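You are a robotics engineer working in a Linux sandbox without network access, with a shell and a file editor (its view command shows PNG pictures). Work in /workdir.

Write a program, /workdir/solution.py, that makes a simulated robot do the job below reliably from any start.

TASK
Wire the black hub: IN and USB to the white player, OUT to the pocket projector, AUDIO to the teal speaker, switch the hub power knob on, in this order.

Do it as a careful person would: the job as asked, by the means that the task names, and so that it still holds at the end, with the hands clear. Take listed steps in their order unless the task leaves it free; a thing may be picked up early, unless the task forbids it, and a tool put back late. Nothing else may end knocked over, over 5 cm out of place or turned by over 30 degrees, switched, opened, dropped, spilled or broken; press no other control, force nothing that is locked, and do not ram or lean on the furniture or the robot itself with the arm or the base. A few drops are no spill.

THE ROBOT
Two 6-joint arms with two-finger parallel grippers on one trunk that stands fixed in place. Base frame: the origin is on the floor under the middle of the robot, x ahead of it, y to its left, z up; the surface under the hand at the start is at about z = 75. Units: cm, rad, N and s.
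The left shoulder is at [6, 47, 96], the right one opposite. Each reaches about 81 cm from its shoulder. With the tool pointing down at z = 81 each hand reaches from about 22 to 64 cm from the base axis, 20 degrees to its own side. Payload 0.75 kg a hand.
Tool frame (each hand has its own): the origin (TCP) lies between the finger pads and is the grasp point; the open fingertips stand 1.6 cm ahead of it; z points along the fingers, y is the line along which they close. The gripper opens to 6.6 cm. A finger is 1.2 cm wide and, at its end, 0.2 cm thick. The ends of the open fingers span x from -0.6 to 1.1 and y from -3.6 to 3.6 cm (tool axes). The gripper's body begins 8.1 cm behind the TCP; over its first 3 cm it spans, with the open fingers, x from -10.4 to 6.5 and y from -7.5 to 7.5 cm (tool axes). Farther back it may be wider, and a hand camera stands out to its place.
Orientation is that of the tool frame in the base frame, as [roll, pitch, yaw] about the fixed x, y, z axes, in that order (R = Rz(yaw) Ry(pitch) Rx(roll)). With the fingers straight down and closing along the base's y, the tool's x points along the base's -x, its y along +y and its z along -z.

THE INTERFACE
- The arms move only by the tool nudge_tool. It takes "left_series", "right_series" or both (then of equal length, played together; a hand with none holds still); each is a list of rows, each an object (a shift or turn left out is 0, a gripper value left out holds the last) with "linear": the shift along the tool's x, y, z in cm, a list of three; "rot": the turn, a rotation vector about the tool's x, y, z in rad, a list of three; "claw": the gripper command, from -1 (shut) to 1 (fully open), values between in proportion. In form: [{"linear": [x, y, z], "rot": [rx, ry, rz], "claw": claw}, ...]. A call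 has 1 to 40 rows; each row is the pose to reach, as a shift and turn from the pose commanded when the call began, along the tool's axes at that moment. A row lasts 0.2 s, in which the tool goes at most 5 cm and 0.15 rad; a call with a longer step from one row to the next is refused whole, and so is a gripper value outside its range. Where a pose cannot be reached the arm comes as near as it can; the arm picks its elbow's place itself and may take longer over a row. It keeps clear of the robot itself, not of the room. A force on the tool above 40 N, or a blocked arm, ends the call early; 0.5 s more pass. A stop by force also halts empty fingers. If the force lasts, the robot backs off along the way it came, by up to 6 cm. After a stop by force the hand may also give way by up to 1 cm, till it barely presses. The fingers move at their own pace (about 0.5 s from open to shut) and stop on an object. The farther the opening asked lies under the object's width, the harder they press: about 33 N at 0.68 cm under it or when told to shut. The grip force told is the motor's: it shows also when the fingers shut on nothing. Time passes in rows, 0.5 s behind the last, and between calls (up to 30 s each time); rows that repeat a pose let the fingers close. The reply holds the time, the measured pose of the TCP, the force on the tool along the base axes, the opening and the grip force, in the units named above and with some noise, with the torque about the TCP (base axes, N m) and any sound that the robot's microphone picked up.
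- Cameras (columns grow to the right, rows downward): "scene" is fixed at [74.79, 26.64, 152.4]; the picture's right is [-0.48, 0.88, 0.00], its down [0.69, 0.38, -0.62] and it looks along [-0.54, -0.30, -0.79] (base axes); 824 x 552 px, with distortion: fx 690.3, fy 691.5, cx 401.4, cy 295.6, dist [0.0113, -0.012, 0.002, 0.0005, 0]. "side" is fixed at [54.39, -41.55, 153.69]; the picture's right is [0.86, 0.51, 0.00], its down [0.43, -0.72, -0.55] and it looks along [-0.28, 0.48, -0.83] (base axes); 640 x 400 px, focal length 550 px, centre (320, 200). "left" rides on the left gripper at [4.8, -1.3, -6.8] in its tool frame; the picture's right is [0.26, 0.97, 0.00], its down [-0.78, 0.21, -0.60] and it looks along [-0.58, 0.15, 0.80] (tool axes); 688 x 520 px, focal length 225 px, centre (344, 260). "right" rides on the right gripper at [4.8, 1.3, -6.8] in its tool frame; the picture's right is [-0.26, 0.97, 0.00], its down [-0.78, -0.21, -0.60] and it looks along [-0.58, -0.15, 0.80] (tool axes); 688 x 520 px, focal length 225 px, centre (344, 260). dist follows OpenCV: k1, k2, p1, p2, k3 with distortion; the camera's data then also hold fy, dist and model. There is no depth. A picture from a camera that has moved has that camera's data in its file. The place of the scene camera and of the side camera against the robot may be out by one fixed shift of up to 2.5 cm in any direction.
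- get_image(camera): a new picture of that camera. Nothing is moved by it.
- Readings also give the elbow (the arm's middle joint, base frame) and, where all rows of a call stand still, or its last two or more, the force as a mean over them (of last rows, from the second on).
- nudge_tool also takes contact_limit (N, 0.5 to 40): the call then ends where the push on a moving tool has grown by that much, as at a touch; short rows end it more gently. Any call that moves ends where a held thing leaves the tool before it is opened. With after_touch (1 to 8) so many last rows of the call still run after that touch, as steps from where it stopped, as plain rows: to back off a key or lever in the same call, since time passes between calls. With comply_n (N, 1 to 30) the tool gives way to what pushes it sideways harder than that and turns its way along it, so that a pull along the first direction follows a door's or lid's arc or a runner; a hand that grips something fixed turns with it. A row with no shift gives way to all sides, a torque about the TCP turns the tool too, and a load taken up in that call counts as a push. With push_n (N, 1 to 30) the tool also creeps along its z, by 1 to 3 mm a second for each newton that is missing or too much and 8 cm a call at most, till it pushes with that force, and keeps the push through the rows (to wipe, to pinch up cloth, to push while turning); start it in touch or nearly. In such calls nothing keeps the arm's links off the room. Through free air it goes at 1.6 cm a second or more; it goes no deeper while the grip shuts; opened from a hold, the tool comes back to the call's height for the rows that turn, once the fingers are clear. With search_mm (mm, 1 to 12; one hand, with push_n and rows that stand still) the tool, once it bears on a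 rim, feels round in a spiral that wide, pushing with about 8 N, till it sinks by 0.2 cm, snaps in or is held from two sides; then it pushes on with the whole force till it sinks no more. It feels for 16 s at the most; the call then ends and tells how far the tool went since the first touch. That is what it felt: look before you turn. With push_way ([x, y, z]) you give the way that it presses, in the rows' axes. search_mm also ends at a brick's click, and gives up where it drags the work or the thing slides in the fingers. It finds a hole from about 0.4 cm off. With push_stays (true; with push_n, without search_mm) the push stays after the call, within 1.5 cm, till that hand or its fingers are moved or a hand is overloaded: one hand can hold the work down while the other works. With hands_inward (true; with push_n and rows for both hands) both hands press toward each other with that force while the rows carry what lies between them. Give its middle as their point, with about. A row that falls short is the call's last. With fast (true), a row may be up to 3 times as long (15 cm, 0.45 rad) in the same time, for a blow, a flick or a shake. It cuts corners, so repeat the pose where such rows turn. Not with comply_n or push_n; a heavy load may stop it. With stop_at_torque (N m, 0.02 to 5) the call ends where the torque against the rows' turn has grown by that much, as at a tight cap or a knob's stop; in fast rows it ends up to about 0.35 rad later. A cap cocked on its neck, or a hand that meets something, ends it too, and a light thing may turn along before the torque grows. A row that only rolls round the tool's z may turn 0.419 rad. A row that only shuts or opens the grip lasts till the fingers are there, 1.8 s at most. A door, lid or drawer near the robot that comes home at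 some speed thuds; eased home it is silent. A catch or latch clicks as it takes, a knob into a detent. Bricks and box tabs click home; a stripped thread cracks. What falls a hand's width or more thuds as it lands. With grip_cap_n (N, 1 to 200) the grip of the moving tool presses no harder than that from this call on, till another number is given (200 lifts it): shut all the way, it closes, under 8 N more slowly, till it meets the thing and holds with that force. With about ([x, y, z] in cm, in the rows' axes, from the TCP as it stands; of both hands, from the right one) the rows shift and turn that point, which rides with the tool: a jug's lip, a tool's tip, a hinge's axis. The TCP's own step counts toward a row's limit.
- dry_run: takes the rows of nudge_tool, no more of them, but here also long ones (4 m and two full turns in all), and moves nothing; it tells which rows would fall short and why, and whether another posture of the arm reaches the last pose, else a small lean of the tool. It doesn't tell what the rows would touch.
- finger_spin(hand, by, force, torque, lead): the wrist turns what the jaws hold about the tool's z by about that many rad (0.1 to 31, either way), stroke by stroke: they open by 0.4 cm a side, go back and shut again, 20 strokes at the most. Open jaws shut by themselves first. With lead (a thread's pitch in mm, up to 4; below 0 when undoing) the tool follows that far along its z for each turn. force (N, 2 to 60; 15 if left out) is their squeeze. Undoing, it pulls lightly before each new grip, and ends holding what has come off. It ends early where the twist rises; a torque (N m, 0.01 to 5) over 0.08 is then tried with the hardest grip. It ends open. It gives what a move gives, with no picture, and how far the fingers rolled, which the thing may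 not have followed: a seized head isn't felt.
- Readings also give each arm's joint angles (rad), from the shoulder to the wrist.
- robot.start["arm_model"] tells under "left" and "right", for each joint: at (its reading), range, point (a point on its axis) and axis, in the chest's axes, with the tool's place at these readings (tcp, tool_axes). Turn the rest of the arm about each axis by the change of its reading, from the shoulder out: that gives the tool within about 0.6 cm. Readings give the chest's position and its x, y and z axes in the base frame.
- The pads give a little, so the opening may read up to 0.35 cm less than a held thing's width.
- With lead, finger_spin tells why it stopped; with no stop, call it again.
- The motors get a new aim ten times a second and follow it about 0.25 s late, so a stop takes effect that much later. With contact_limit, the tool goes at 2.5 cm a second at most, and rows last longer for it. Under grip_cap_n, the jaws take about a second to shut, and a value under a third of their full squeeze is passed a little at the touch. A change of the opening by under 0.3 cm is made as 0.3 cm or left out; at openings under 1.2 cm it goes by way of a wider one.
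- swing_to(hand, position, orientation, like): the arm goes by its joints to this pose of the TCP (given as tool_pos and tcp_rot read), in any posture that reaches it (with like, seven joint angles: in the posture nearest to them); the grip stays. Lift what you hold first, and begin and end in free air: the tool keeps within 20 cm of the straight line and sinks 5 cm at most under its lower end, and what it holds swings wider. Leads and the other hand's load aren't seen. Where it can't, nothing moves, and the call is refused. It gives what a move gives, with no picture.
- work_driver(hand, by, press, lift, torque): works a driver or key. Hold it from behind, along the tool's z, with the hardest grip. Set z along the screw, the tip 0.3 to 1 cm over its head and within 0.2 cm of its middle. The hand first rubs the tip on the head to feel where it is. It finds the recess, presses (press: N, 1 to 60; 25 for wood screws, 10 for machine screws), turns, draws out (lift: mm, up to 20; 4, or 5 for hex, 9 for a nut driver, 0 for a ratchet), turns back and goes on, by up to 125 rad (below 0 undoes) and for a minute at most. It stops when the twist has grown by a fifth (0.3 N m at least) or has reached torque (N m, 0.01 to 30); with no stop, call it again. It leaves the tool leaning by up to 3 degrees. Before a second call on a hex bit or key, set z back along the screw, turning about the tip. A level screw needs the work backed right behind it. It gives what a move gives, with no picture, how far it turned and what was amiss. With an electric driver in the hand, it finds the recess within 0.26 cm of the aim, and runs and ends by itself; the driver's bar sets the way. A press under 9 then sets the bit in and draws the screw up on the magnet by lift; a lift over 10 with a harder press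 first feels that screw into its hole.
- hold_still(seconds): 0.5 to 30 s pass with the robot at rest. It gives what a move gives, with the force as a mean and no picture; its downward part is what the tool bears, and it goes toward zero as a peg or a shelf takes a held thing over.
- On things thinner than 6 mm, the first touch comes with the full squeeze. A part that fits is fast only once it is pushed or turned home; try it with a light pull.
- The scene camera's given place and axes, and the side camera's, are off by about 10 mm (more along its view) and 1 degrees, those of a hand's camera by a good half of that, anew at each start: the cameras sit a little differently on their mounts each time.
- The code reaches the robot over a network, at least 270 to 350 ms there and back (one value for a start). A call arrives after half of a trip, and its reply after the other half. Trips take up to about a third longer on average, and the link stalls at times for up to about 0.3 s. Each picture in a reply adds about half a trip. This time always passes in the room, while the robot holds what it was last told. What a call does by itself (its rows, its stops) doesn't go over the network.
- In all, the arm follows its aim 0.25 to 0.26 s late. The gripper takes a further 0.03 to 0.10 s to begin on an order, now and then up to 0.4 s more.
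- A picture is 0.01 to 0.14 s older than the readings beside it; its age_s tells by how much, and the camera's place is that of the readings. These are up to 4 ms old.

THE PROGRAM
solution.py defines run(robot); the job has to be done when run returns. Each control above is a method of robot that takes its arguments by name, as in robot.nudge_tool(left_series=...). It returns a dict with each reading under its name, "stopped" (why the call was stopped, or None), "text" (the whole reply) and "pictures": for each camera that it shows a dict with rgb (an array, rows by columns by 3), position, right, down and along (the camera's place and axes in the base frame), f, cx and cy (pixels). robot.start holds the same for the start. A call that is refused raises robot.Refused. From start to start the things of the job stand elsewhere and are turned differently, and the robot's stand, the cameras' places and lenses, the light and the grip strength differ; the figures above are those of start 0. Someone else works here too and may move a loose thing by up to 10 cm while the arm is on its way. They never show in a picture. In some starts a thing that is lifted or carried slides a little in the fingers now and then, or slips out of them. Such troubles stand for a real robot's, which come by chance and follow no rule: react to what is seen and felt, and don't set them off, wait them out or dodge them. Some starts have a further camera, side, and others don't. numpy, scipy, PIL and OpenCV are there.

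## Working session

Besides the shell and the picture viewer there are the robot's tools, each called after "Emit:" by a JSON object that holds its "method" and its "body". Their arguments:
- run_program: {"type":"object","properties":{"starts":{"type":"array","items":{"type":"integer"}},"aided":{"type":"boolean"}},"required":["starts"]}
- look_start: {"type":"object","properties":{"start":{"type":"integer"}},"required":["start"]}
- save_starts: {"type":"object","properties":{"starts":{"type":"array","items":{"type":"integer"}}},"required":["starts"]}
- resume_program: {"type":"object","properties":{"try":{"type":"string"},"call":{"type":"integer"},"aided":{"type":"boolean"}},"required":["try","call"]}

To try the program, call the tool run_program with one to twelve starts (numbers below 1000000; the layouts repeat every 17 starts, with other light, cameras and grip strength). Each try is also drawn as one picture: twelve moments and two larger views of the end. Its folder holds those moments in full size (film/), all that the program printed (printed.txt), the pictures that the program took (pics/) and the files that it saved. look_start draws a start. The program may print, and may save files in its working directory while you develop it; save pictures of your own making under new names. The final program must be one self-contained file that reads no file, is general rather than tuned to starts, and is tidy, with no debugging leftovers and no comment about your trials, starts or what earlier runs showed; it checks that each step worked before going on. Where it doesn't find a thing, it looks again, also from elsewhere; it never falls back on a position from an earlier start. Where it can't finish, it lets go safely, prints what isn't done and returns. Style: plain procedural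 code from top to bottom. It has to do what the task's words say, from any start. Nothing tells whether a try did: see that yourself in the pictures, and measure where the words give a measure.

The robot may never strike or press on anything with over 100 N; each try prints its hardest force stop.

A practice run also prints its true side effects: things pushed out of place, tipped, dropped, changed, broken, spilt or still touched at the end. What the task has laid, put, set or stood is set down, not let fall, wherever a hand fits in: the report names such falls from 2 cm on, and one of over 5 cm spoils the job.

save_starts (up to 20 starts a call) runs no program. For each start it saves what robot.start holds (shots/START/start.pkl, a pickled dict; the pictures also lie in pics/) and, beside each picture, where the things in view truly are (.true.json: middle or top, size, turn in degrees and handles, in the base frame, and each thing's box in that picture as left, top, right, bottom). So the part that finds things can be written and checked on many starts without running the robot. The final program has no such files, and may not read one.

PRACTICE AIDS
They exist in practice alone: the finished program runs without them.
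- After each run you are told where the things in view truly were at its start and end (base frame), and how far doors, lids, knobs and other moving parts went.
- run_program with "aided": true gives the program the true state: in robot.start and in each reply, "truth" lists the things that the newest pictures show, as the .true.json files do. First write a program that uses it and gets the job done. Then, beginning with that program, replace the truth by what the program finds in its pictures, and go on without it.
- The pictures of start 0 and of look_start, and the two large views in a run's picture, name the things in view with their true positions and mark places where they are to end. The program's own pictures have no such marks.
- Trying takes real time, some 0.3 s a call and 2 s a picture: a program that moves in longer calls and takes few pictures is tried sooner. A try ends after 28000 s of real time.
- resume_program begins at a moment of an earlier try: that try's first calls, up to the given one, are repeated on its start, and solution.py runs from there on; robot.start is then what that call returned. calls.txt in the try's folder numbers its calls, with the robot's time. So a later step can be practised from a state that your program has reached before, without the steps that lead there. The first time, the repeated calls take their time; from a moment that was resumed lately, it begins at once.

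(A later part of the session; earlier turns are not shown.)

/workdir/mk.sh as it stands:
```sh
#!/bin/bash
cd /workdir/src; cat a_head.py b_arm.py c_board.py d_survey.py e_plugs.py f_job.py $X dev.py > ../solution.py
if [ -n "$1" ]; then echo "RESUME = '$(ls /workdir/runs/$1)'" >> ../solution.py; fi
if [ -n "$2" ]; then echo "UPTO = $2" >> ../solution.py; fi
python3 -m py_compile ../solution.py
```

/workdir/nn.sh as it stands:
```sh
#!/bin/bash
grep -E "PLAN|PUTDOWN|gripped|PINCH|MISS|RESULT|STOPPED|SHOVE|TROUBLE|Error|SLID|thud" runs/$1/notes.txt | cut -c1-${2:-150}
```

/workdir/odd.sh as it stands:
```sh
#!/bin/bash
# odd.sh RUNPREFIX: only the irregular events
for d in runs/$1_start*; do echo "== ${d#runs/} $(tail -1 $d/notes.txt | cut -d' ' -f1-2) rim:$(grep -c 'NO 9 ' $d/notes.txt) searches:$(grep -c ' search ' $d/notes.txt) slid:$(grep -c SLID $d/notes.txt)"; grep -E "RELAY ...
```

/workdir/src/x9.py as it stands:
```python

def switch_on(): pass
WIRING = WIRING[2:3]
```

Emit:
{"method": "resume_program", "body": {"try": "031_start270", "call": 206, "aided": true}}

```text
start 270: the program ran to its end; ended at 532 s after 120 calls; force stops 0; side effects: none; picture: runs/032_start270/film.png
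truly, at the start (base frame, cm): red video lead middle [46.9, 6.8, 75.7]; red video plug middle [47.4, 20.4, 75.6], turned 5.0 degrees; red video plug middle [41.4, 18.1, 75.6], turned 10.0 degrees; white power lead middle [45.3, 26.7, 75.3]; white power plug middle [44.0, 39.6, 75.5], turned 15.0 degrees; white power plug middle [40.0, 38.5, 75.5], turned 15.0 degrees; blue video lead middle [47.4, -5.1, 75.3]; blue video plug middle [47.5, -18.0, 75.6], turned 165.0 degrees; blue video plug middle [43.1, -17.5, 75.6], turned 172.0 degrees; green audio lead middle [34.5, -11.2, 75.3]; green audio plug middle [39.0, -23.7, 75.6], turned -169.0 degrees; green audio plug middle [34.9, -24.4, 75.6], turned -169.0 degrees; hub power knob middle [57.0, 9.0, 82.0], turned to 0.0 degrees (shut 0.0, open 90.0)
truly, at the end (base frame, cm): red video lead middle [39.4, 17.4, 77.7]; red video plug middle [50.0, 25.3, 79.6], turned -89.0 degrees; red video plug middle [50.0, 11.5, 79.6], turned -90.0 degrees; white power lead middle [44.2, 19.5, 77.4]; white power plug middle [50.0, 30.7, 79.6], turned -90.0 degrees; white power plug middle [50.0, 16.5, 79.6], turned -91.0 degrees; blue video lead middle [43.4, 3.3, 77.7]; blue video plug middle [50.0, -8.5, 79.6], turned -90.0 degrees; blue video plug middle [50.0, 6.4, 79.6], turned -88.0 degrees; green audio lead middle [34.5, -11.2, 75.3]; green audio plug middle [39.0, -23.7, 75.6], turned -169.0 degrees; green audio plug middle [34.9, -24.4, 75.6], turned -169.0 degrees; hub power knob middle [57.0, 9.0, 82.0], turned to 0.0 degrees (shut 0.0, open 90.0); purple swab tube middle [37.5, 62.5, 78.7], turned -90.0 degrees; blue spray bottle middle [34.5, 68.0, 79.1], turned -90.0 degrees; green lens brush middle [37.5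, 73.2, 79.4], turned -90.0 degrees
truly, parts that move: hub power knob turns from 0 (shut) to 90 (open) degrees: 0 at the start, 0 to 0 on the way, 0 at the end
cpu 12
```

```bash
cd /workdir; ./nn.sh $(ls -t runs | head -1) 170; X=x9.py ./mk.sh 031_start270/mark_blue_274.pkl; tail -1 solution.py
```

```text
213 341s PLAN blue hub OUT RELAY right [18 0] 1.50 False ([-9.09 -28.06 1.17] rpy [4 -14 -100] 0.91 RAISED)
215 350s PLAN blue hub OUT RELAY right [25 0] 1.50 False ([-9.01 -28.08 0.6] rpy [-0 0 -98] 1.00)
224 362s gripped 1.87 prior [-1.14 0 1.89] fit [-1.09 0.09 1.88] [0.11 0.14 -0.76] 0.92 || est-true [0.19 0.2 0] yaw 262 tilt 90
226 367s PUTDOWN [-12.5 -16.3 2.21] [-77.35 0]
238 389s PLAN blue hub OUT direct left [30 0] 2.00 False ([-13.85 -20.12 0.6] rpy [0 -0 -100] 0.89)
248 407s gripped 1.87 prior [-1.4 -0 2.45] fit [-1.43 0.14 2.47] [0.01 -0.13 0.06] 0.77 || est-true [0.25 -0.14 0] yaw 260 tilt 90
269 439s RESULT hub OUT snap 21 [0.77 0.77 0.56 0.43 0.35 0.18 -0.02 -0.05]
282 462s PLAN blue projector VIDEO direct right [10 20.05] 2.00 False ([-5.76 -21.75 1.18] rpy [5 -14 -96] 0.93 RAISED)
284 470s PLAN blue projector VIDEO direct right [10 0] 2.00 False ([-5.56 -21.83 0.59] rpy [0 0 -91] 1.00)
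293 482s gripped 1.87 prior [-1.7 0 1.44] fit [-1.65 0.13 1.43] [-0.22 0.03 -0.45] 0.90 || est-true [0.19 0.03 0] yaw 269 tilt 90
313 512s RESULT projector VIDEO snap 18 [0.83 0.68 0.66 0.57 0.41 0.09 -0]
RESUME = '/workdir/runs/031_start270/mark_blue_274.pkl'
```

Emit:
{"method": "resume_program", "body": {"try": "031_start270", "call": 274, "aided": true}}

```text
start 270: the program ran to its end; ended at 545 s after 54 calls; force stops 0; side effects: none; picture: runs/033_start270/film.png
truly, at the start (base frame, cm): red video lead middle [46.9, 6.8, 75.7]; red video plug middle [47.4, 20.4, 75.6], turned 5.0 degrees; red video plug middle [41.4, 18.1, 75.6], turned 10.0 degrees; white power lead middle [45.3, 26.7, 75.3]; white power plug middle [44.0, 39.6, 75.5], turned 15.0 degrees; white power plug middle [40.0, 38.5, 75.5], turned 15.0 degrees; blue video lead middle [47.4, -5.1, 75.3]; blue video plug middle [47.5, -18.0, 75.6], turned 165.0 degrees; blue video plug middle [43.1, -17.5, 75.6], turned 172.0 degrees; green audio lead middle [34.5, -11.2, 75.3]; green audio plug middle [39.0, -23.7, 75.6], turned -169.0 degrees; green audio plug middle [34.9, -24.4, 75.6], turned -169.0 degrees; hub power knob middle [57.0, 9.0, 82.0], turned to 0.0 degrees (shut 0.0, open 90.0)
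truly, at the end (base frame, cm): red video lead middle [39.4, 17.5, 77.6]; red video plug middle [50.0, 25.3, 79.6], turned -89.0 degrees; red video plug middle [50.0, 11.5, 79.6], turned -90.0 degrees; white power lead middle [44.3, 19.4, 77.4]; white power plug middle [50.0, 30.7, 79.6], turned -90.0 degrees; white power plug middle [50.0, 16.5, 79.6], turned -90.0 degrees; blue video lead middle [39.5, -1.9, 78.0]; blue video plug middle [50.0, 6.5, 79.6], turned -89.0 degrees; blue video plug middle [50.0, -8.5, 79.7], turned -90.0 degrees; green audio lead middle [34.6, -11.2, 75.3]; green audio plug middle [39.0, -23.7, 75.6], turned -169.0 degrees; green audio plug middle [34.9, -24.4, 75.6], turned -169.0 degrees; hub power knob middle [57.0, 9.0, 82.0], turned to 0.0 degrees (shut 0.0, open 90.0); purple swab tube middle [37.5, 62.5, 78.7], turned -90.0 degrees; blue spray bottle middle [34.5, 68.0, 79.1], turned -90.0 degrees; green lens brush middle [37.5, 73.2, 79.4], turned -90.0 degrees
truly, parts that move: hub power knob turns from 0 (shut) to 90 (open) degrees: 0 at the start, 0 to 0 on the way, 0 at the end; top desk pedestal drawer slides from 0 (shut) to 455 (open) mm: 0 at the start, 0 to 0 on the way, 0 at the end
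cpu 6
```

```bash
cd /workdir; ./nn.sh $(ls -t runs | head -1) 170
```

```text
281 461s PLAN blue projector VIDEO RELAY left [18 4.58] 1.50 False ([-3.33 -8.77 0.65] rpy [-1 7 -54] 0.91 RAISED)
284 473s PLAN blue projector VIDEO direct right [10 20.05] 1.50 False ([-3.24 -8.92 0.56] rpy [-0 1 -54] 0.97)
294 492s gripped 1.96 prior [-1.3 -0 1.95] fit [-1.23 0.08 1.94] [0.05 -0.03 -0.67] 0.72 || est-true [0.28 -0.06 -0.11] yaw -55 tilt 89
315 525s RESULT projector VIDEO snap 21 [0.76 0.67 0.65 0.63 0.55 0.55 -0.17 -0.21]
```

```bash
cd /workdir; ./mk.sh; tail -1 solution.py; python3 -c "print([(s,s%17) for s in (291,292,293,294,297,298,303,304,307,312,316,321)])"
```

```text
RESUME = UPTO = None
[(291, 2), (292, 3), (293, 4), (294, 5), (297, 8), (298, 9), (303, 14), (304, 15), (307, 1), (312, 6), (316, 10), (321, 15)]
```

Emit:
{"method": "run_program", "body": {"starts": [291,292,293,294,297,298,303,304,307,312,316,321], "aided": true}}

```text
start 291: the program ran to its end; ended at 744 s after 476 calls; force stops 0; side effects: none; picture: runs/034_start291/film.png
truly, at the start (base frame, cm): red video lead middle [42.6, 2.8, 75.3]; red video plug middle [47.0, 14.9, 75.6], turned -10.0 degrees; red video plug middle [43.0, 15.9, 75.6], turned -11.0 degrees; white power lead middle [38.6, 14.9, 75.3]; white power plug middle [47.4, 24.7, 75.5], turned -27.0 degrees; white power plug middle [43.6, 26.6, 75.5], turned -27.0 degrees; blue video lead middle [43.9, -22.8, 75.4]; blue video plug middle [47.1, -35.3, 75.6], turned -173.0 degrees; blue video plug middle [43.0, -35.8, 75.6], turned -173.0 degrees; green audio lead middle [45.1, -11.5, 76.0]; green audio plug middle [38.2, -22.6, 75.6], turned -29.0 degrees; green audio plug middle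 [35.0, -18.8, 75.6], turned -64.0 degrees; hub power knob middle [57.0, -1.0, 82.0], turned to 0.0 degrees (shut 0.0, open 90.0)
truly, at the end (base frame, cm): red video lead middle [38.8, 8.3, 77.5]; red video plug middle [50.0, 15.3, 79.6], turned -90.0 degrees; red video plug middle [50.0, 1.5, 79.6], turned -90.0 degrees; white power lead middle [38.8, 14.0, 77.6]; white power plug middle [50.0, 20.7, 79.6], turned -90.0 degrees; white power plug middle [50.0, 6.5, 79.6], turned -90.0 degrees; blue video lead middle [41.1, -14.2, 77.4]; blue video plug middle [50.0, -18.5, 79.6], turned -90.0 degrees; blue video plug middle [50.0, -3.6, 79.6], turned -88.0 degrees; green audio lead middle [39.5, -18.2, 78.2]; green audio plug middle [50.3, -31.5, 79.6], turned 90.0 degrees; green audio plug middle [50.3, -8.5, 79.6], turned 90.0 degrees; hub power knob middle [57.0, -1.0, 82.0], turned to 90.0 degrees (shut 0.0, open 90.0); purple swab tube middle [37.5, 52.5, 78.7], turned -90.0 degrees; blue spray bottle middle [34.5, 58.0, 79.1], turned -90.0 degrees; green lens brush middle [37.5, 63.2, 79.4], turned -90.0 degrees
truly, parts that move: hub power knob turns from 0 (shut) to 90 (open) degrees: 0 at the start, 0 to 90 on the way, 90 at the end; focus ring turns from 0 (shut) to 120 (open) degrees: 20 at the start, 20 to 20 on the way, 20 at the end
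cpu 33

start 292: the program ran to its end; ended at 806 s after 467 calls; force stops 0; side effects: none; picture: runs/034_start292/film.png
truly, at the start (base frame, cm): red video lead middle [47.1, 10.2, 75.3]; red video plug middle [47.2, 23.2, 75.6], turned 9.0 degrees; red video plug middle [43.1, 22.5, 75.6], turned 9.0 degrees; white power lead middle [31.8, -0.2, 75.3]; white power plug middle [37.1, 11.7, 75.5], turned -15.0 degrees; white power plug middle [33.0, 12.8, 75.5], turned -15.0 degrees; blue video lead middle [43.3, -20.3, 75.4]; blue video plug middle [46.8, -32.7, 75.6], turned -174.0 degrees; blue video plug middle [42.7, -33.3, 75.6], turned -174.0 degrees; green audio lead middle [40.7, -17.6, 75.6]; green audio plug middle [38.0, -30.8, 75.6], turned 164.0 degrees; green audio plug middle [33.6, -28.4, 75.6], turned 159.0 degrees; hub power knob middle [57.0, -1.0, 82.0], turned to 0.0 degrees (shut 0.0, open 90.0)
truly, at the end (base frame, cm): red video lead middle [39.0, 8.5, 77.4]; red video plug middle [50.0, 15.3, 79.6], turned -88.0 degrees; red video plug middle [50.0, 1.6, 79.6], turned -91.0 degrees; white power lead middle [38.8, 13.7, 77.5]; white power plug middle [50.0, 20.7, 79.6], turned -90.0 degrees; white power plug middle [50.0, 6.5, 79.6], turned -91.0 degrees; blue video lead middle [40.5, -13.4, 77.4]; blue video plug middle [50.0, -18.5, 79.5], turned -91.0 degrees; blue video plug middle [50.0, -3.5, 79.6], turned -89.0 degrees; green audio lead middle [39.5, -18.4, 78.5]; green audio plug middle [50.3, -8.5, 79.6], turned -90.0 degrees; green audio plug middle [50.3, -31.5, 79.6], turned 95.0 degrees; hub power knob middle [57.0, -1.0, 82.0], turned to 90.0 degrees (shut 0.0, open 90.0); purple swab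 tube middle [37.5, 52.5, 78.7], turned -90.0 degrees; blue spray bottle middle [34.5, 58.0, 79.1], turned -90.0 degrees; green lens brush middle [37.5, 63.2, 79.4], turned -90.0 degrees
truly, parts that move: hub power knob turns from 0 (shut) to 90 (open) degrees: 0 at the start, 0 to 90 on the way, 90 at the end
hub USB: the plug is not between the fingers
player USB: the plug is not between the fingers
cpu 37

start 293: the program ran to its end; ended at 822 s after 524 calls; force stops 0; side effects: none; picture: runs/034_start293/film.png
truly, at the start (base frame, cm): red video lead middle [46.5, 5.3, 75.3]; red video plug middle [47.7, 18.2, 75.6], turned 4.0 degrees; red video plug middle [43.5, 17.9, 75.6], turned 4.0 degrees; white power lead middle [39.1, 13.4, 75.3]; white power plug middle [37.9, 26.4, 75.5], turned 15.0 degrees; white power plug middle [33.8, 25.3, 75.5], turned 15.0 degrees; blue video lead middle [45.7, -19.1, 75.3]; blue video plug middle [47.7, -31.9, 75.6], turned 179.0 degrees; blue video plug middle [43.5, -31.9, 75.6], turned 179.0 degrees; green audio lead middle [32.6, -14.0, 75.3]; green audio plug middle [36.2, -26.7, 75.6], turned -174.0 degrees; green audio plug middle [32.0, -27.2, 75.6], turned -174.0 degrees; hub power knob middle [57.0, -1.0, 82.0], turned to 0.0 degrees (shut 0.0, open 90.0)
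truly, at the end (base frame, cm): red video lead middle [37.8, 8.1, 77.3]; red video plug middle [50.0, 1.5, 79.6], turned -90.0 degrees; red video plug middle [50.0, 15.3, 79.6], turned -89.0 degrees; white power lead middle [38.3, 13.2, 77.2]; white power plug middle [50.0, 6.5, 79.6], turned -90.0 degrees; white power plug middle [50.0, 20.7, 79.6], turned -89.0 degrees; blue video lead middle [39.4, -11.7, 77.5]; blue video plug middle [50.0, -18.5, 79.6], turned -90.0 degrees; blue video plug middle [50.0, -3.6, 79.6], turned -88.0 degrees; green audio lead middle [40.6, -18.7, 77.4]; green audio plug middle [50.3, -31.5, 79.6], turned -90.0 degrees; green audio plug middle [50.3, -8.5, 79.6], turned -90.0 degrees; hub power knob middle [57.0, -1.0, 82.0], turned to 90.0 degrees (shut 0.0, open 90.0); purple swab tube middle [37.5, 52.5, 78.7], turned -90.0 degrees; yellow cloth middle [50.9, 60.7, 76.6], its own corners [[50.9, 70.2, 75.1], [45.9, 62.6, 75.1], [46.4, 54.1, 76.1], [58.3, 64.7, 75.3]], 32% lying open
truly, parts that move: hub power knob turns from 0 (shut) to 90 (open) degrees: 0 at the start, 0 to 90 on the way, 90 at the end
cpu 33

start 294: the program ran to its end; ended at 735 s after 457 calls; force stops 0; side effects: none; picture: runs/034_start294/film.png
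truly, at the start (base frame, cm): red video lead middle [41.6, 6.4, 78.4]; red video plug middle [41.3, 16.4, 75.6], turned 16.0 degrees; red video plug middle [37.2, 15.3, 75.6], turned 16.0 degrees; white power lead middle [30.2, 18.7, 75.3]; white power plug middle [36.2, 30.2, 75.5], turned -18.0 degrees; white power plug middle [32.2, 31.5, 75.5], turned -18.0 degrees; blue video lead middle [38.6, -16.2, 75.3]; blue video plug middle [41.3, -28.4, 75.6], turned 180.0 degrees; blue video plug middle [37.2, -29.6, 75.6], turned -178.0 degrees; green audio lead middle [37.2, -6.7, 75.4]; green audio plug middle [38.4, -19.9, 75.6], turned 180.0 degrees; green audio plug middle [34.7, -19.6, 75.6], turned 179.0 degrees; hub power knob middle [52.0, 4.0, 82.0], turned to 0.0 degrees (shut 0.0, open 90.0); video lead plug middle [62.0, -7.0, 75.5], turned 0.0 degrees
truly, at the end (base frame, cm): red video lead middle [35.2, 14.0, 79.0]; red video plug middle [45.0, 6.5, 79.6], turned -90.0 degrees; red video plug middle [45.0, 20.3, 79.6], turned -90.0 degrees; white power lead middle [33.8, 18.6, 77.6]; white power plug middle [45.0, 25.7, 79.6], turned -90.0 degrees; white power plug middle [45.0, 11.6, 79.6], turned -91.0 degrees; blue video lead middle [35.4, -7.7, 77.4]; blue video plug middle [45.0, -13.5, 79.5], turned -91.0 degrees; blue video plug middle [45.0, 1.4, 79.6], turned -88.0 degrees; green audio lead middle [35.9, -14.0, 78.0]; green audio plug middle [45.2, -26.5, 79.6], turned -91.0 degrees; green audio plug middle [45.3, -3.5, 79.6], turned -89.0 degrees; hub power knob middle [52.0, 4.0, 82.0], turned to 90.0 degrees (shut 0.0, open 90.0)
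truly, parts that move: hub power knob turns from 0 (shut) to 90 (open) degrees: 0 at the start, 0 to 90 on the way, 90 at the end; focus ring turns from 0 (shut) to 120 (open) degrees: 20 at the start, 20 to 20 on the way, 20 at the end
cpu 36

start 297: the program ran to its end; ended at 712 s after 443 calls; force stops 0; side effects: none; picture: runs/034_start297/film.png
truly, at the start (base frame, cm): red video lead middle [40.7, 17.0, 75.3]; red video plug middle [42.7, 29.8, 75.6], turned 0.0 degrees; red video plug middle [38.5, 29.8, 75.6], turned 0.0 degrees; white power lead middle [33.0, 15.6, 75.3]; white power plug middle [33.6, 28.6, 75.5], turned 7.0 degrees; white power plug middle [29.4, 28.1, 75.5], turned 7.0 degrees; blue video lead middle [41.3, -4.3, 75.3]; blue video plug middle [40.9, -17.3, 75.6], turned 169.0 degrees; blue video plug middle [36.8, -16.4, 75.6], turned 169.0 degrees; green audio lead middle [32.6, -16.4, 75.3]; green audio plug middle [37.1, -29.0, 75.6], turned -174.0 degrees; green audio plug middle [32.9, -29.4, 75.6], turned -174.0 degrees; hub power knob middle [52.0, 4.0, 82.0], turned to 0.0 degrees (shut 0.0, open 90.0); video lead plug middle [62.0, -7.1, 75.5], turned 0.0 degrees
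truly, at the end (base frame, cm): red video lead middle [38.2, 9.1, 77.7]; red video plug middle [45.1, 20.3, 79.6], turned -90.0 degrees; red video plug middle [45.0, 6.5, 79.6], turned -91.0 degrees; white power lead middle [32.8, 18.6, 77.5]; white power plug middle [45.0, 11.5, 79.6], turned -90.0 degrees; white power plug middle [45.0, 25.7, 79.6], turned -90.0 degrees; blue video lead middle [41.0, -2.8, 77.0]; blue video plug middle [45.0, 1.5, 79.6], turned -90.0 degrees; blue video plug middle [45.0, -13.5, 79.5], turned -90.0 degrees; green audio lead middle [35.8, -14.9, 77.6]; green audio plug middle [45.3, -26.5, 79.6], turned -90.0 degrees; green audio plug middle [45.3, -3.5, 79.6], turned -89.0 degrees; hub power knob middle [52.0, 4.0, 82.0], turned to 90.0 degrees (shut 0.0, open 90.0); purple swab tube middle [32.5, 57.5, 78.7], turned -90.0 degrees; blue spray bottle middle [29.5, 63.0, 79.1], turned -90.0 degrees; green lens brush middle [32.5, 68.2, 79.4], turned -90.0 degrees
truly, parts that move: hub power knob turns from 0 (shut) to 90 (open) degrees: 0 at the start, 0 to 90 on the way, 90 at the end; focus ring turns from 0 (shut) to 120 (open) degrees: 20 at the start, 20 to 20 on the way, 20 at the end; top desk pedestal drawer slides from 0 (shut) to 455 (open) mm: 0 at the start, 0 to 0 on the way, 0 at the end
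cpu 31

start 298: the program ran to its end; ended at 707 s after 444 calls; force stops 0; side effects: none; picture: runs/034_start298/film.png
truly, at the start (base frame, cm): red video lead middle [38.3, 11.4, 75.4]; red video plug middle [42.0, 23.9, 75.6], turned -7.0 degrees; red video plug middle [37.8, 24.4, 75.6], turned -7.0 degrees; white power lead middle [43.5, 24.1, 77.8]; white power plug middle [41.3, 36.6, 75.5], turned 31.0 degrees; white power plug middle [37.7, 34.4, 75.5], turned 31.0 degrees; blue video lead middle [39.8, -2.3, 75.4]; blue video plug middle [40.8, -15.3, 75.6], turned 176.0 degrees; blue video plug middle [36.7, -14.9, 75.6], turned 175.0 degrees; green audio lead middle [29.6, 2.1, 75.3]; green audio plug middle [30.9, -11.1, 75.6], turned 177.0 degrees; green audio plug middle [26.7, -10.8, 75.6], turned 177.0 degrees; hub power knob middle [52.0, 9.0, 82.0], turned to 0.0 degrees (shut 0.0, open 90.0)
truly, at the end (base frame, cm): red video lead middle [35.5, 15.1, 77.7]; red video plug middle [45.0, 25.2, 79.6], turned -87.0 degrees; red video plug middle [45.0, 11.5, 79.6], turned -91.0 degrees; white power lead middle [34.7, 23.3, 77.6]; white power plug middle [45.0, 16.5, 79.6], turned 89.0 degrees; white power plug middle [45.0, 30.7, 79.6], turned 91.0 degrees; blue video lead middle [35.7, 2.2, 77.8]; blue video plug middle [45.0, -8.5, 79.6], turned -91.0 degrees; blue video plug middle [45.0, 6.5, 79.6], turned -89.0 degrees; green audio lead middle [35.8, -10.0, 77.6]; green audio plug middle [45.3, -21.5, 79.6], turned -89.0 degrees; green audio plug middle [45.3, 1.5, 79.6], turned -90.0 degrees; hub power knob middle [52.0, 9.0, 82.0], turned to 90.0 degrees (shut 0.0, open 90.0); purple swab tube middle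 [32.5, 62.5, 78.7], turned -90.0 degrees; blue spray bottle middle [29.5, 68.0, 79.1], turned -90.0 degrees; green lens brush middle [32.5, 73.2, 79.4], turned -90.0 degrees
truly, parts that move: hub power knob turns from 0 (shut) to 90 (open) degrees: 0 at the start, 0 to 90 on the way, 90 at the end; focus ring turns from 0 (shut) to 120 (open) degrees: 20 at the start, 20 to 20 on the way, 20 at the end
cpu 34

start 303: the program ran to its end; ended at 844 s after 505 calls; force stops 0; side effects: none; picture: runs/034_start303/film.png
truly, at the start (base frame, cm): red video lead middle [46.7, -6.7, 75.4]; red video plug middle [45.5, 6.1, 75.6], turned 19.0 degrees; red video plug middle [40.5, 4.9, 75.6], turned 27.0 degrees; white power lead middle [39.6, 16.1, 75.3]; white power plug middle [45.2, 27.8, 75.5], turned -17.0 degrees; white power plug middle [41.2, 29.0, 75.5], turned -17.0 degrees; blue video lead middle [45.9, -11.4, 75.5]; blue video plug middle [47.0, -24.8, 75.6], turned 164.0 degrees; blue video plug middle [41.0, -23.0, 75.6], turned 178.0 degrees; green audio lead middle [39.9, -25.7, 75.3]; green audio plug middle [47.1, -36.2, 75.6], turned 165.0 degrees; green audio plug middle [43.0, -35.1, 75.6], turned 165.0 degrees; hub power knob middle [57.0, -1.0, 82.0], turned to 0.0 degrees (shut 0.0, open 90.0)
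truly, at the end (base frame, cm): red video lead middle [40.8, 3.0, 77.5]; red video plug middle [50.0, 1.5, 79.6], turned -90.0 degrees; red video plug middle [50.0, 15.3, 79.6], turned -89.0 degrees; white power lead middle [38.8, 13.6, 77.6]; white power plug middle [50.1, 20.7, 79.6], turned -90.0 degrees; white power plug middle [50.0, 6.5, 79.6], turned -90.0 degrees; blue video lead middle [41.3, -7.5, 78.3]; blue video plug middle [50.0, -18.5, 79.6], turned -90.0 degrees; blue video plug middle [50.0, -3.6, 79.6], turned -89.0 degrees; green audio lead middle [41.5, -19.9, 77.6]; green audio plug middle [50.3, -31.5, 79.7], turned -90.0 degrees; green audio plug middle [50.3, -8.5, 79.6], turned -90.0 degrees; hub power knob middle [57.0, -1.0, 82.0], turned to 90.0 degrees (shut 0.0, open 90.0); purple swab tube middle [37.5, 52.5, 78.7], turned -90.0 degrees; blue spray bottle middle [34.5, 58.0, 79.1], turned -90.0 degrees; green lens brush middle [37.5, 63.2, 79.4], turned -90.0 degrees
truly, parts that move: hub power knob turns from 0 (shut) to 90 (open) degrees: 0 at the start, 0 to 90 on the way, 90 at the end; focus ring turns from 0 (shut) to 120 (open) degrees: 20 at the start, 20 to 20 on the way, 20 at the end
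hub OUT: the plug is not between the fingers
cpu 40

start 304: the program ran to its end; ended at 959 s after 576 calls; force stops 0; side effects: none; picture: runs/034_start304/film.png
truly, at the start (base frame, cm): red video lead middle [46.9, 6.7, 75.7]; red video plug middle [47.4, 20.4, 75.6], turned 5.0 degrees; red video plug middle [41.4, 18.1, 75.6], turned 10.0 degrees; white power lead middle [45.3, 26.7, 75.3]; white power plug middle [44.0, 39.6, 75.5], turned 15.0 degrees; white power plug middle [40.0, 38.5, 75.5], turned 15.0 degrees; blue video lead middle [47.4, -5.1, 75.3]; blue video plug middle [47.5, -18.0, 75.6], turned 164.0 degrees; blue video plug middle [43.1, -17.5, 75.6], turned 172.0 degrees; green audio lead middle [34.5, -11.2, 75.3]; green audio plug middle [39.0, -23.7, 75.6], turned -169.0 degrees; green audio plug middle [34.9, -24.4, 75.6], turned -169.0 degrees; hub power knob middle [57.0, 9.0, 82.0], turned to 0.0 degrees (shut 0.0, open 90.0)
truly, at the end (base frame, cm): red video lead middle [39.4, 17.5, 77.5]; red video plug middle [50.0, 25.3, 79.6], turned -90.0 degrees; red video plug middle [50.0, 11.5, 79.6], turned -90.0 degrees; white power lead middle [44.4, 19.5, 77.3]; white power plug middle [50.1, 30.7, 79.6], turned -90.0 degrees; white power plug middle [50.0, 16.5, 79.6], turned -91.0 degrees; blue video lead middle [39.5, -0.9, 77.5]; blue video plug middle [50.0, -8.5, 79.6], turned -90.0 degrees; blue video plug middle [50.0, 6.5, 79.6], turned -89.0 degrees; green audio lead middle [38.8, -9.9, 77.4]; green audio plug middle [50.3, 1.5, 79.6], turned -89.0 degrees; green audio plug middle [50.3, -21.5, 79.6], turned -90.0 degrees; hub power knob middle [57.0, 9.0, 82.0], turned to 90.0 degrees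 (shut 0.0, open 90.0); purple swab tube middle [37.5, 62.5, 78.7], turned -90.0 degrees; blue spray bottle middle [34.5, 68.0, 79.1], turned -90.0 degrees; green lens brush middle [37.5, 73.2, 79.4], turned -90.0 degrees
truly, parts that move: hub power knob turns from 0 (shut) to 90 (open) degrees: 0 at the start, 0 to 90 on the way, 90 at the end; focus ring turns from 0 (shut) to 120 (open) degrees: 20 at the start, 20 to 20 on the way, 20 at the end
cpu 42

start 307: the program ran to its end; ended at 707 s after 424 calls; force stops 0; side effects: none; picture: runs/034_start307/film.png
truly, at the start (base frame, cm): red video lead middle [42.2, 3.2, 75.3]; red video plug middle [40.5, 16.3, 75.6], turned 27.0 degrees; red video plug middle [36.8, 14.4, 75.6], turned 27.0 degrees; white power lead middle [33.5, 17.7, 75.3]; white power plug middle [38.0, 30.2, 75.5], turned -1.0 degrees; white power plug middle [33.8, 30.3, 75.5], turned -1.0 degrees; blue video lead middle [39.7, -9.4, 75.3]; blue video plug middle [42.4, -22.3, 75.6], turned 165.0 degrees; blue video plug middle [38.4, -21.3, 75.6], turned 165.0 degrees; green audio lead middle [27.7, -10.6, 75.3]; green audio plug middle [32.8, -22.8, 75.6], turned -167.0 degrees; green audio plug middle [28.7, -23.8, 75.6], turned -167.0 degrees; hub power knob middle [52.0, 4.0, 82.0], turned to 0.0 degrees (shut 0.0, open 90.0); cross bit middle [67.5, 10.0, 77.1], turned -90.0 degrees; bit stand middle [67.5, 10.0, 75.8], turned -90.0 degrees
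truly, at the end (base frame, cm): red video lead middle [33.2, 15.8, 77.5]; red video plug middle [45.0, 6.5, 79.6], turned -90.0 degrees; red video plug middle [45.0, 20.3, 79.6], turned -89.0 degrees; white power lead middle [34.0, 17.8, 77.5]; white power plug middle [45.0, 25.7, 79.6], turned -90.0 degrees; white power plug middle [45.0, 11.5, 79.6], turned -91.0 degrees; blue video lead middle [34.6, -6.2, 77.5]; blue video plug middle [45.0, -13.5, 79.6], turned -91.0 degrees; blue video plug middle [45.0, 1.5, 79.6], turned -90.0 degrees; green audio lead middle [35.7, -13.7, 77.4]; green audio plug middle [45.3, -26.5, 79.6], turned -90.0 degrees; green audio plug middle [45.3, -3.5, 79.6], turned -90.0 degrees; hub power knob middle [52.0, 4.0, 82.0], turned to 89.9 degrees (shut 0.0, open 90.0)
truly, parts that move: hub power knob turns from 0 (shut) to 90 (open) degrees: 0 at the start, 0 to 90 on the way, 89.9 at the end; focus ring turns from 0 (shut) to 120 (open) degrees: 20 at the start, 20 to 20 on the way, 20 at the end
cpu 32

start 312: the program ran to its end; ended at 713 s after 439 calls; force stops 1, the hardest at 40 N; side effects: none; picture: runs/034_start312/film.png
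truly, at the start (base frame, cm): red video lead middle [36.4, 1.0, 75.4]; red video plug middle [42.9, 11.6, 75.6], turned -13.0 degrees; red video plug middle [37.7, 14.6, 75.6], turned -14.0 degrees; white power lead middle [38.2, 24.7, 75.3]; white power plug middle [45.1, 35.9, 75.5], turned -18.0 degrees; white power plug middle [41.1, 37.2, 75.5], turned -18.0 degrees; blue video lead middle [38.8, -4.8, 75.4]; blue video plug middle [40.4, -17.6, 75.6], turned 177.0 degrees; blue video plug middle [36.5, -17.6, 75.6], turned 180.0 degrees; green audio lead middle [30.7, -17.9, 75.3]; green audio plug middle [36.6, -29.7, 75.6], turned -163.0 degrees; green audio plug middle [32.6, -31.0, 75.6], turned -163.0 degrees; hub power knob middle [52.0, 4.0, 82.0], turned to 0.0 degrees (shut 0.0, open 90.0); video lead plug middle [62.0, -7.0, 75.5], turned 0.0 degrees
truly, at the end (base frame, cm): red video lead middle [35.4, 10.5, 77.6]; red video plug middle [45.0, 20.3, 79.6], turned -89.0 degrees; red video plug middle [45.0, 6.6, 79.6], turned -91.0 degrees; white power lead middle [34.0, 18.2, 77.6]; white power plug middle [45.0, 25.7, 79.6], turned -90.0 degrees; white power plug middle [45.0, 11.5, 79.6], turned -91.0 degrees; blue video lead middle [36.6, -1.7, 77.9]; blue video plug middle [45.0, -13.5, 79.6], turned -90.0 degrees; blue video plug middle [45.0, 1.5, 79.6], turned -89.0 degrees; green audio lead middle [33.9, -15.0, 77.5]; green audio plug middle [45.3, -3.5, 79.6], turned -90.0 degrees; green audio plug middle [45.3, -26.5, 79.7], turned -90.0 degrees; hub power knob middle [52.0, 4.0, 82.0], turned to 90.0 degrees (shut 0.0, open 90.0); purple swab tube middle [32.5, 57.5, 78.7], turned -90.0 degrees; blue spray bottle middle [29.5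, 63.0, 79.1], turned -90.0 degrees; yellow cloth middle [45.9, 65.7, 76.6], its own corners [[45.9, 75.2, 75.1], [40.9, 67.6, 75.1], [41.4, 59.1, 76.1], [53.3, 69.7, 75.3]], 32% lying open
truly, parts that move: hub power knob turns from 0 (shut) to 90 (open) degrees: 0 at the start, 0 to 90 on the way, 90 at the end; focus ring turns from 0 (shut) to 120 (open) degrees: 20 at the start, 20 to 20 on the way, 20 at the end
cpu 32

start 316: the program ran to its end; ended at 765 s after 452 calls; force stops 0; side effects: none; picture: runs/034_start316/film.png
truly, at the start (base frame, cm): red video lead middle [41.9, 10.8, 75.3]; red video plug middle [42.3, 23.8, 75.6], turned 8.0 degrees; red video plug middle [38.1, 23.2, 75.6], turned 8.0 degrees; white power lead middle [34.6, 19.5, 75.3]; white power plug middle [35.6, 32.6, 75.5], turned 9.0 degrees; white power plug middle [31.4, 31.9, 75.5], turned 9.0 degrees; blue video lead middle [39.7, -7.0, 75.3]; blue video plug middle [41.1, -20.1, 75.6], turned 166.0 degrees; blue video plug middle [37.1, -19.1, 75.6], turned 166.0 degrees; green audio lead middle [24.6, -9.8, 74.8]; green audio plug middle [31.7, -20.8, 75.6], turned -155.0 degrees; green audio plug middle [27.9, -22.6, 75.6], turned -155.0 degrees; hub power knob middle [52.0, 4.0, 82.0], turned to 0.0 degrees (shut 0.0, open 90.0)
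truly, at the end (base frame, cm): red video lead middle [40.4, 9.0, 78.0]; red video plug middle [45.0, 6.5, 79.6], turned -90.0 degrees; red video plug middle [45.0, 20.3, 79.6], turned -90.0 degrees; white power lead middle [33.9, 18.4, 77.6]; white power plug middle [45.0, 25.7, 79.6], turned -90.0 degrees; white power plug middle [45.0, 11.5, 79.6], turned -90.0 degrees; blue video lead middle [34.0, -5.5, 77.3]; blue video plug middle [45.0, -13.5, 79.6], turned -91.0 degrees; blue video plug middle [45.0, 1.5, 79.6], turned -89.0 degrees; green audio lead middle [35.8, -14.9, 77.7]; green audio plug middle [45.3, -26.5, 79.6], turned -90.0 degrees; green audio plug middle [45.3, -3.5, 79.6], turned -90.0 degrees; hub power knob middle [52.0, 4.0, 82.0], turned to 90.0 degrees (shut 0.0, open 90.0); purple swab tube middle [32.5, 57.5, 78.7], turned -90.0 degrees; blue spray bottle middle [29.5, 63.0, 79.1], turned -90.0 degrees; yellow cloth middle [45.9, 65.7, 76.6], its own corners [[45.9, 75.2, 75.1], [40.9, 67.6, 75.1], [41.4, 59.1, 76.1], [53.4, 69.7, 75.3]], 32% lying open
truly, parts that move: hub power knob turns from 0 (shut) to 90 (open) degrees: 0 at the start, 0 to 90 on the way, 90 at the end
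cpu 32

start 321: the program ran to its end; ended at 763 s after 473 calls; force stops 0; side effects: none; picture: runs/034_start321/film.png
truly, at the start (base frame, cm): red video lead middle [46.9, 6.8, 75.7]; red video plug middle [47.4, 20.4, 75.6], turned 5.0 degrees; red video plug middle [41.4, 18.1, 75.6], turned 10.0 degrees; white power lead middle [45.3, 26.7, 75.3]; white power plug middle [44.0, 39.6, 75.5], turned 15.0 degrees; white power plug middle [40.0, 38.5, 75.5], turned 15.0 degrees; blue video lead middle [47.4, -5.1, 75.3]; blue video plug middle [47.5, -18.0, 75.6], turned 165.0 degrees; blue video plug middle [43.1, -17.5, 75.6], turned 172.0 degrees; green audio lead middle [34.5, -11.2, 75.3]; green audio plug middle [39.0, -23.7, 75.6], turned -169.0 degrees; green audio plug middle [34.9, -24.4, 75.6], turned -169.0 degrees; hub power knob middle [57.0, 9.0, 82.0], turned to 0.0 degrees (shut 0.0, open 90.0)
truly, at the end (base frame, cm): red video lead middle [39.4, 17.5, 77.5]; red video plug middle [50.0, 25.3, 79.6], turned -90.0 degrees; red video plug middle [50.0, 11.5, 79.6], turned -91.0 degrees; white power lead middle [44.2, 19.5, 77.3]; white power plug middle [50.0, 30.7, 79.6], turned -90.0 degrees; white power plug middle [50.0, 16.5, 79.6], turned -91.0 degrees; blue video lead middle [44.1, 3.6, 77.6]; blue video plug middle [50.0, -8.5, 79.6], turned -90.0 degrees; blue video plug middle [50.0, 6.5, 79.6], turned -89.0 degrees; green audio lead middle [40.8, -10.0, 77.5]; green audio plug middle [50.3, -21.5, 79.6], turned -90.0 degrees; green audio plug middle [50.3, 1.5, 79.6], turned -89.0 degrees; hub power knob middle [57.0, 9.0, 82.0], turned to 90.0 degrees (shut 0.0, open 90.0)
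truly, parts that move: hub power knob turns from 0 (shut) to 90 (open) degrees: 0 at the start, 0 to 90 on the way, 90 at the end; focus ring turns from 0 (shut) to 120 (open) degrees: 20 at the start, 20 to 20 on the way, 20 at the end
cpu 35
```

```bash
cd /workdir; ./odd.sh 034 140 | cut -c1-150
```

```text
== 034_start291 475 738s rim:3 searches:8 slid:0
== 034_start292 466 801s rim:1 searches:10 slid:0
131 230s MISS white the plug is not between the fingers
201 348s MISS white the plug is not between the fingers
== 034_start293 523 817s rim:6 searches:8 slid:0
== 034_start294 456 730s rim:1 searches:9 slid:0
82 138s PLAN red player VIDEO RELAY left [25 0] 1.50 False ([-11.15 12.65 1.15] rpy [-90 0 86] 0.92 RAISED)
93 161s PUTDOWN [-9.45 8.55 2.68] [17.61 -48.75]
== 034_start297 442 706s rim:1 searches:8 slid:0
== 034_start298 443 702s rim:0 searches:8 slid:0
386 606s RESULT speaker AUDIO NO 24 [1.11 1.01 0.97 0.91 0.85 0.63 0.56 0.52 -0.22]
393 614s SHOVE speaker AUDIO 0.56 
== 034_start303 504 838s rim:2 searches:10 slid:0
237 400s MISS blue the plug is not between the fingers
254 433s PINCHED 2.11
262 445s PUTDOWN [-9.44 -7.41 2.58] [-77.35 0]
== 034_start304 575 954s rim:4 searches:10 slid:0
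212 351s PLAN blue hub OUT RELAY right [18 0] 1.50 False ([-9.08 -28.09 1.18] rpy [3 -14 -100] 0.95 RAISED)
214 361s PLAN blue hub OUT RELAY right [25 0] 1.50 False ([-9.01 -28.17 0.61] rpy [-0 -0 -98] 1.00)
225 378s PUTDOWN [-12.41 -16.27 2.33] [-77.35 -0]
237 401s PLAN blue hub OUT RELAY right [10 0] 2.00 False ([-5.04 -26.04 1.18] rpy [5 -14 -96] 0.93 RAISED)
239 410s PLAN blue hub OUT RELAY right [18 0] 2.50 False ([-4.83 -26.18 0.6] rpy [-0 -0 -91] 1.00)
250 427s PUTDOWN [-14.43 -6.02 2.16] [0 -0]
362 612s RESULT projector VIDEO NO 15 [0.97 0.91 0.84 0.77 0.76 0.74]
391 651s RESULT projector VIDEO NO 12 [0.96 0.88 0.8 0.78 0.77]
526 862s SHOVE speaker AUDIO 0.15 
536 878s RESULT speaker AUDIO NO 23 [0.11 0.1 0.02 -0.01 -0.02]
== 034_start307 423 702s rim:0 searches:8 slid:0
== 034_start312 439 713s rim:1 searches:8 slid:0
354 563s STOPPED stopped in row 3 (right hand): the force on the tool passed its limit at 40 N (the readings are from after the stop); the c
== 034_start316 451 760s rim:0 searches:8 slid:0
67 123s RESULT hub IN NO 12 [0.91 0.91 0.75 0.72 0.72]
257 438s RESULT hub OUT NO 12 [0.97 0.96 0.81 0.78 0.75]
== 034_start321 472 758s rim:0 searches:9 slid:0
212 334s PLAN blue hub OUT RELAY right [25 0] 1.50 False ([-9.02 -28.22 0.59] rpy [0 -0 -97] 0.90)
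223 357s PUTDOWN [-12.37 -16.18 2.21] [-77.35 -0]
407 648s SHOVE speaker AUDIO 0.10 
417 663s RESULT speaker AUDIO NO 23 [0.03 0.02 0.01 -0.01 -0.02]
443 707s SHOVE speaker AUDIO 0.11 
453 722s RESULT speaker AUDIO NO 23 [0.13 0.12 0.1 0.08 0.08]
```

```bash
cd /workdir && ls && cat fin.py && wc -l src/*.py
```

```text
D.pkl
M.pkl
M2.pkl
__pycache__
am.py
ba.py
base.py
ds.py
ed.py
fin.py
final_v1.py
geo.py
init_e.pkl
keep_v1.py
kin.py
mk.sh
mk2.py
mont.py
nn.sh
odd.sh
pics
pv.py
rep.sh
runs
shots
show.py
solution.py
src
src_bak_019
src_bak_031
start0
t10.py
t11.py
t12.py
t13.py
t14.py
t15.py
t16.py
t17.py
t18.py
t19.py
t2.py
t20.py
t21.py
t22.py
t23.py
t24.py
t25.py
t26.py
t27.py
t28.py
t29.py
t3.py
t30.py
t31.py
t32.py
t33.py
t4.py
t5.py
t6.py
t7.py
t8.py
t9.py
t_stiff.py
tab.py
tags.py
v
vis.py
"""Build the clean solution.py from src/."""
import re, ast, builtins
text = ''.join(open('/workdir/src/%s.py' % n).read() for n in ('a_head', 'b_arm', 'c_board', 'd_survey', 'e_plugs', 'f_job'))
text = text.replace('''    if seen is not None:
        note("off", seen.p - p, np.degrees(turn_of(seen.R @ R.T)))
''', '')
text = text.replace('''maps={}, leads=None,
                           hand=hand, q=arm.q, opening=arm.opening)''', 'maps={}, leads=None)')
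lines = [l for l in text.split('\n') if not l.strip().startswith(('note(', 'truth_note(', 'mark(', 'keep(', 'DEV.', 'view.true')) and not l.rstrip().endswith('# dev')]
text = re.sub(r'\n{4,}', '\n\n\n', '\n'.join(lines)).rstrip() + '\n'
tree = ast.parse(text)
open('/workdir/solution.py', 'w').write(text)
# unused and undefined names
top = set()
for n in tree.body:
    if isinstance(n, (ast.FunctionDef, ast.ClassDef)): top.add(n.name)
    elif isinstance(n, (ast.Import, ast.ImportFrom)): top |= {(a.asname or a.name) for a in n.names}
    elif isinstance(n, ast.Assign): top |= {x.id for t in n.targets for x in ast.walk(t) if isinstance(x, ast.Name)}
loads = {x.id for x in ast.walk(tree) if isinstance(x, ast.Name) and isinstance(x.ctx, ast.Load)}
print('unused top', top - loads - {'run'})
for f in [n for n in tree.body if isinstance(n, ast.FunctionDef)]:
    st = {x.id for x in ast.walk(f) if isinstance(x, ast.Name) and isinstance(x.ctx, ast.Store)} | {a.arg for x in ast.walk(f) if isinstance(x, ast.arguments) for a in x.args} | {x.name for x in ast.walk(f) if isinstance(x, ast.ExceptHandler) and x.name}
    ld = {x.id for x in ast.walk(f) if isinstance(x, ast.Name) and isinstance(x.ctx, ast.Load)}
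    if st - ld - {'_'}: print(f.name, 'unused', st - ld - {'_'})
    if ld - st - top - set(dir(builtins)): print(f.name, 'UNDEFINED', ld - st - top - set(dir(builtins)))
stores = {x.attr for x in ast.walk(tree) if isinstance(x, ast.Attribute) and isinstance(x.ctx, ast.Store)} | {k.arg for x in ast.walk(tree) if isinstance(x, ast.Call) and getattr(x.func, 'id', '') == 'SimpleNamespace' for k in x.keywords if k.arg}
print('unread fields', stores - {x.attr for x in ast.walk(tree) if isinstance(x, ast.Attribute) and isinstance(x.ctx, ast.Load)})
print(len(text.split('\n')), 'lines; longest', max(map(len, text.split('\n'))))
   69 src/a_head.py
  249 src/b_arm.py
  228 src/c_board.py
   40 src/d_survey.py
   85 src/dev.py
  248 src/e_plugs.py
  640 src/f_job.py
   24 src/x0.py
   64 src/x1.py
   35 src/x2.py
   18 src/x3.py
   34 src/x4.py
   25 src/x5.py
   12 src/x6.py
   34 src/x7.py
   34 src/x7a.py
    3 src/x8.py
    3 src/x9.py
 1845 total
```

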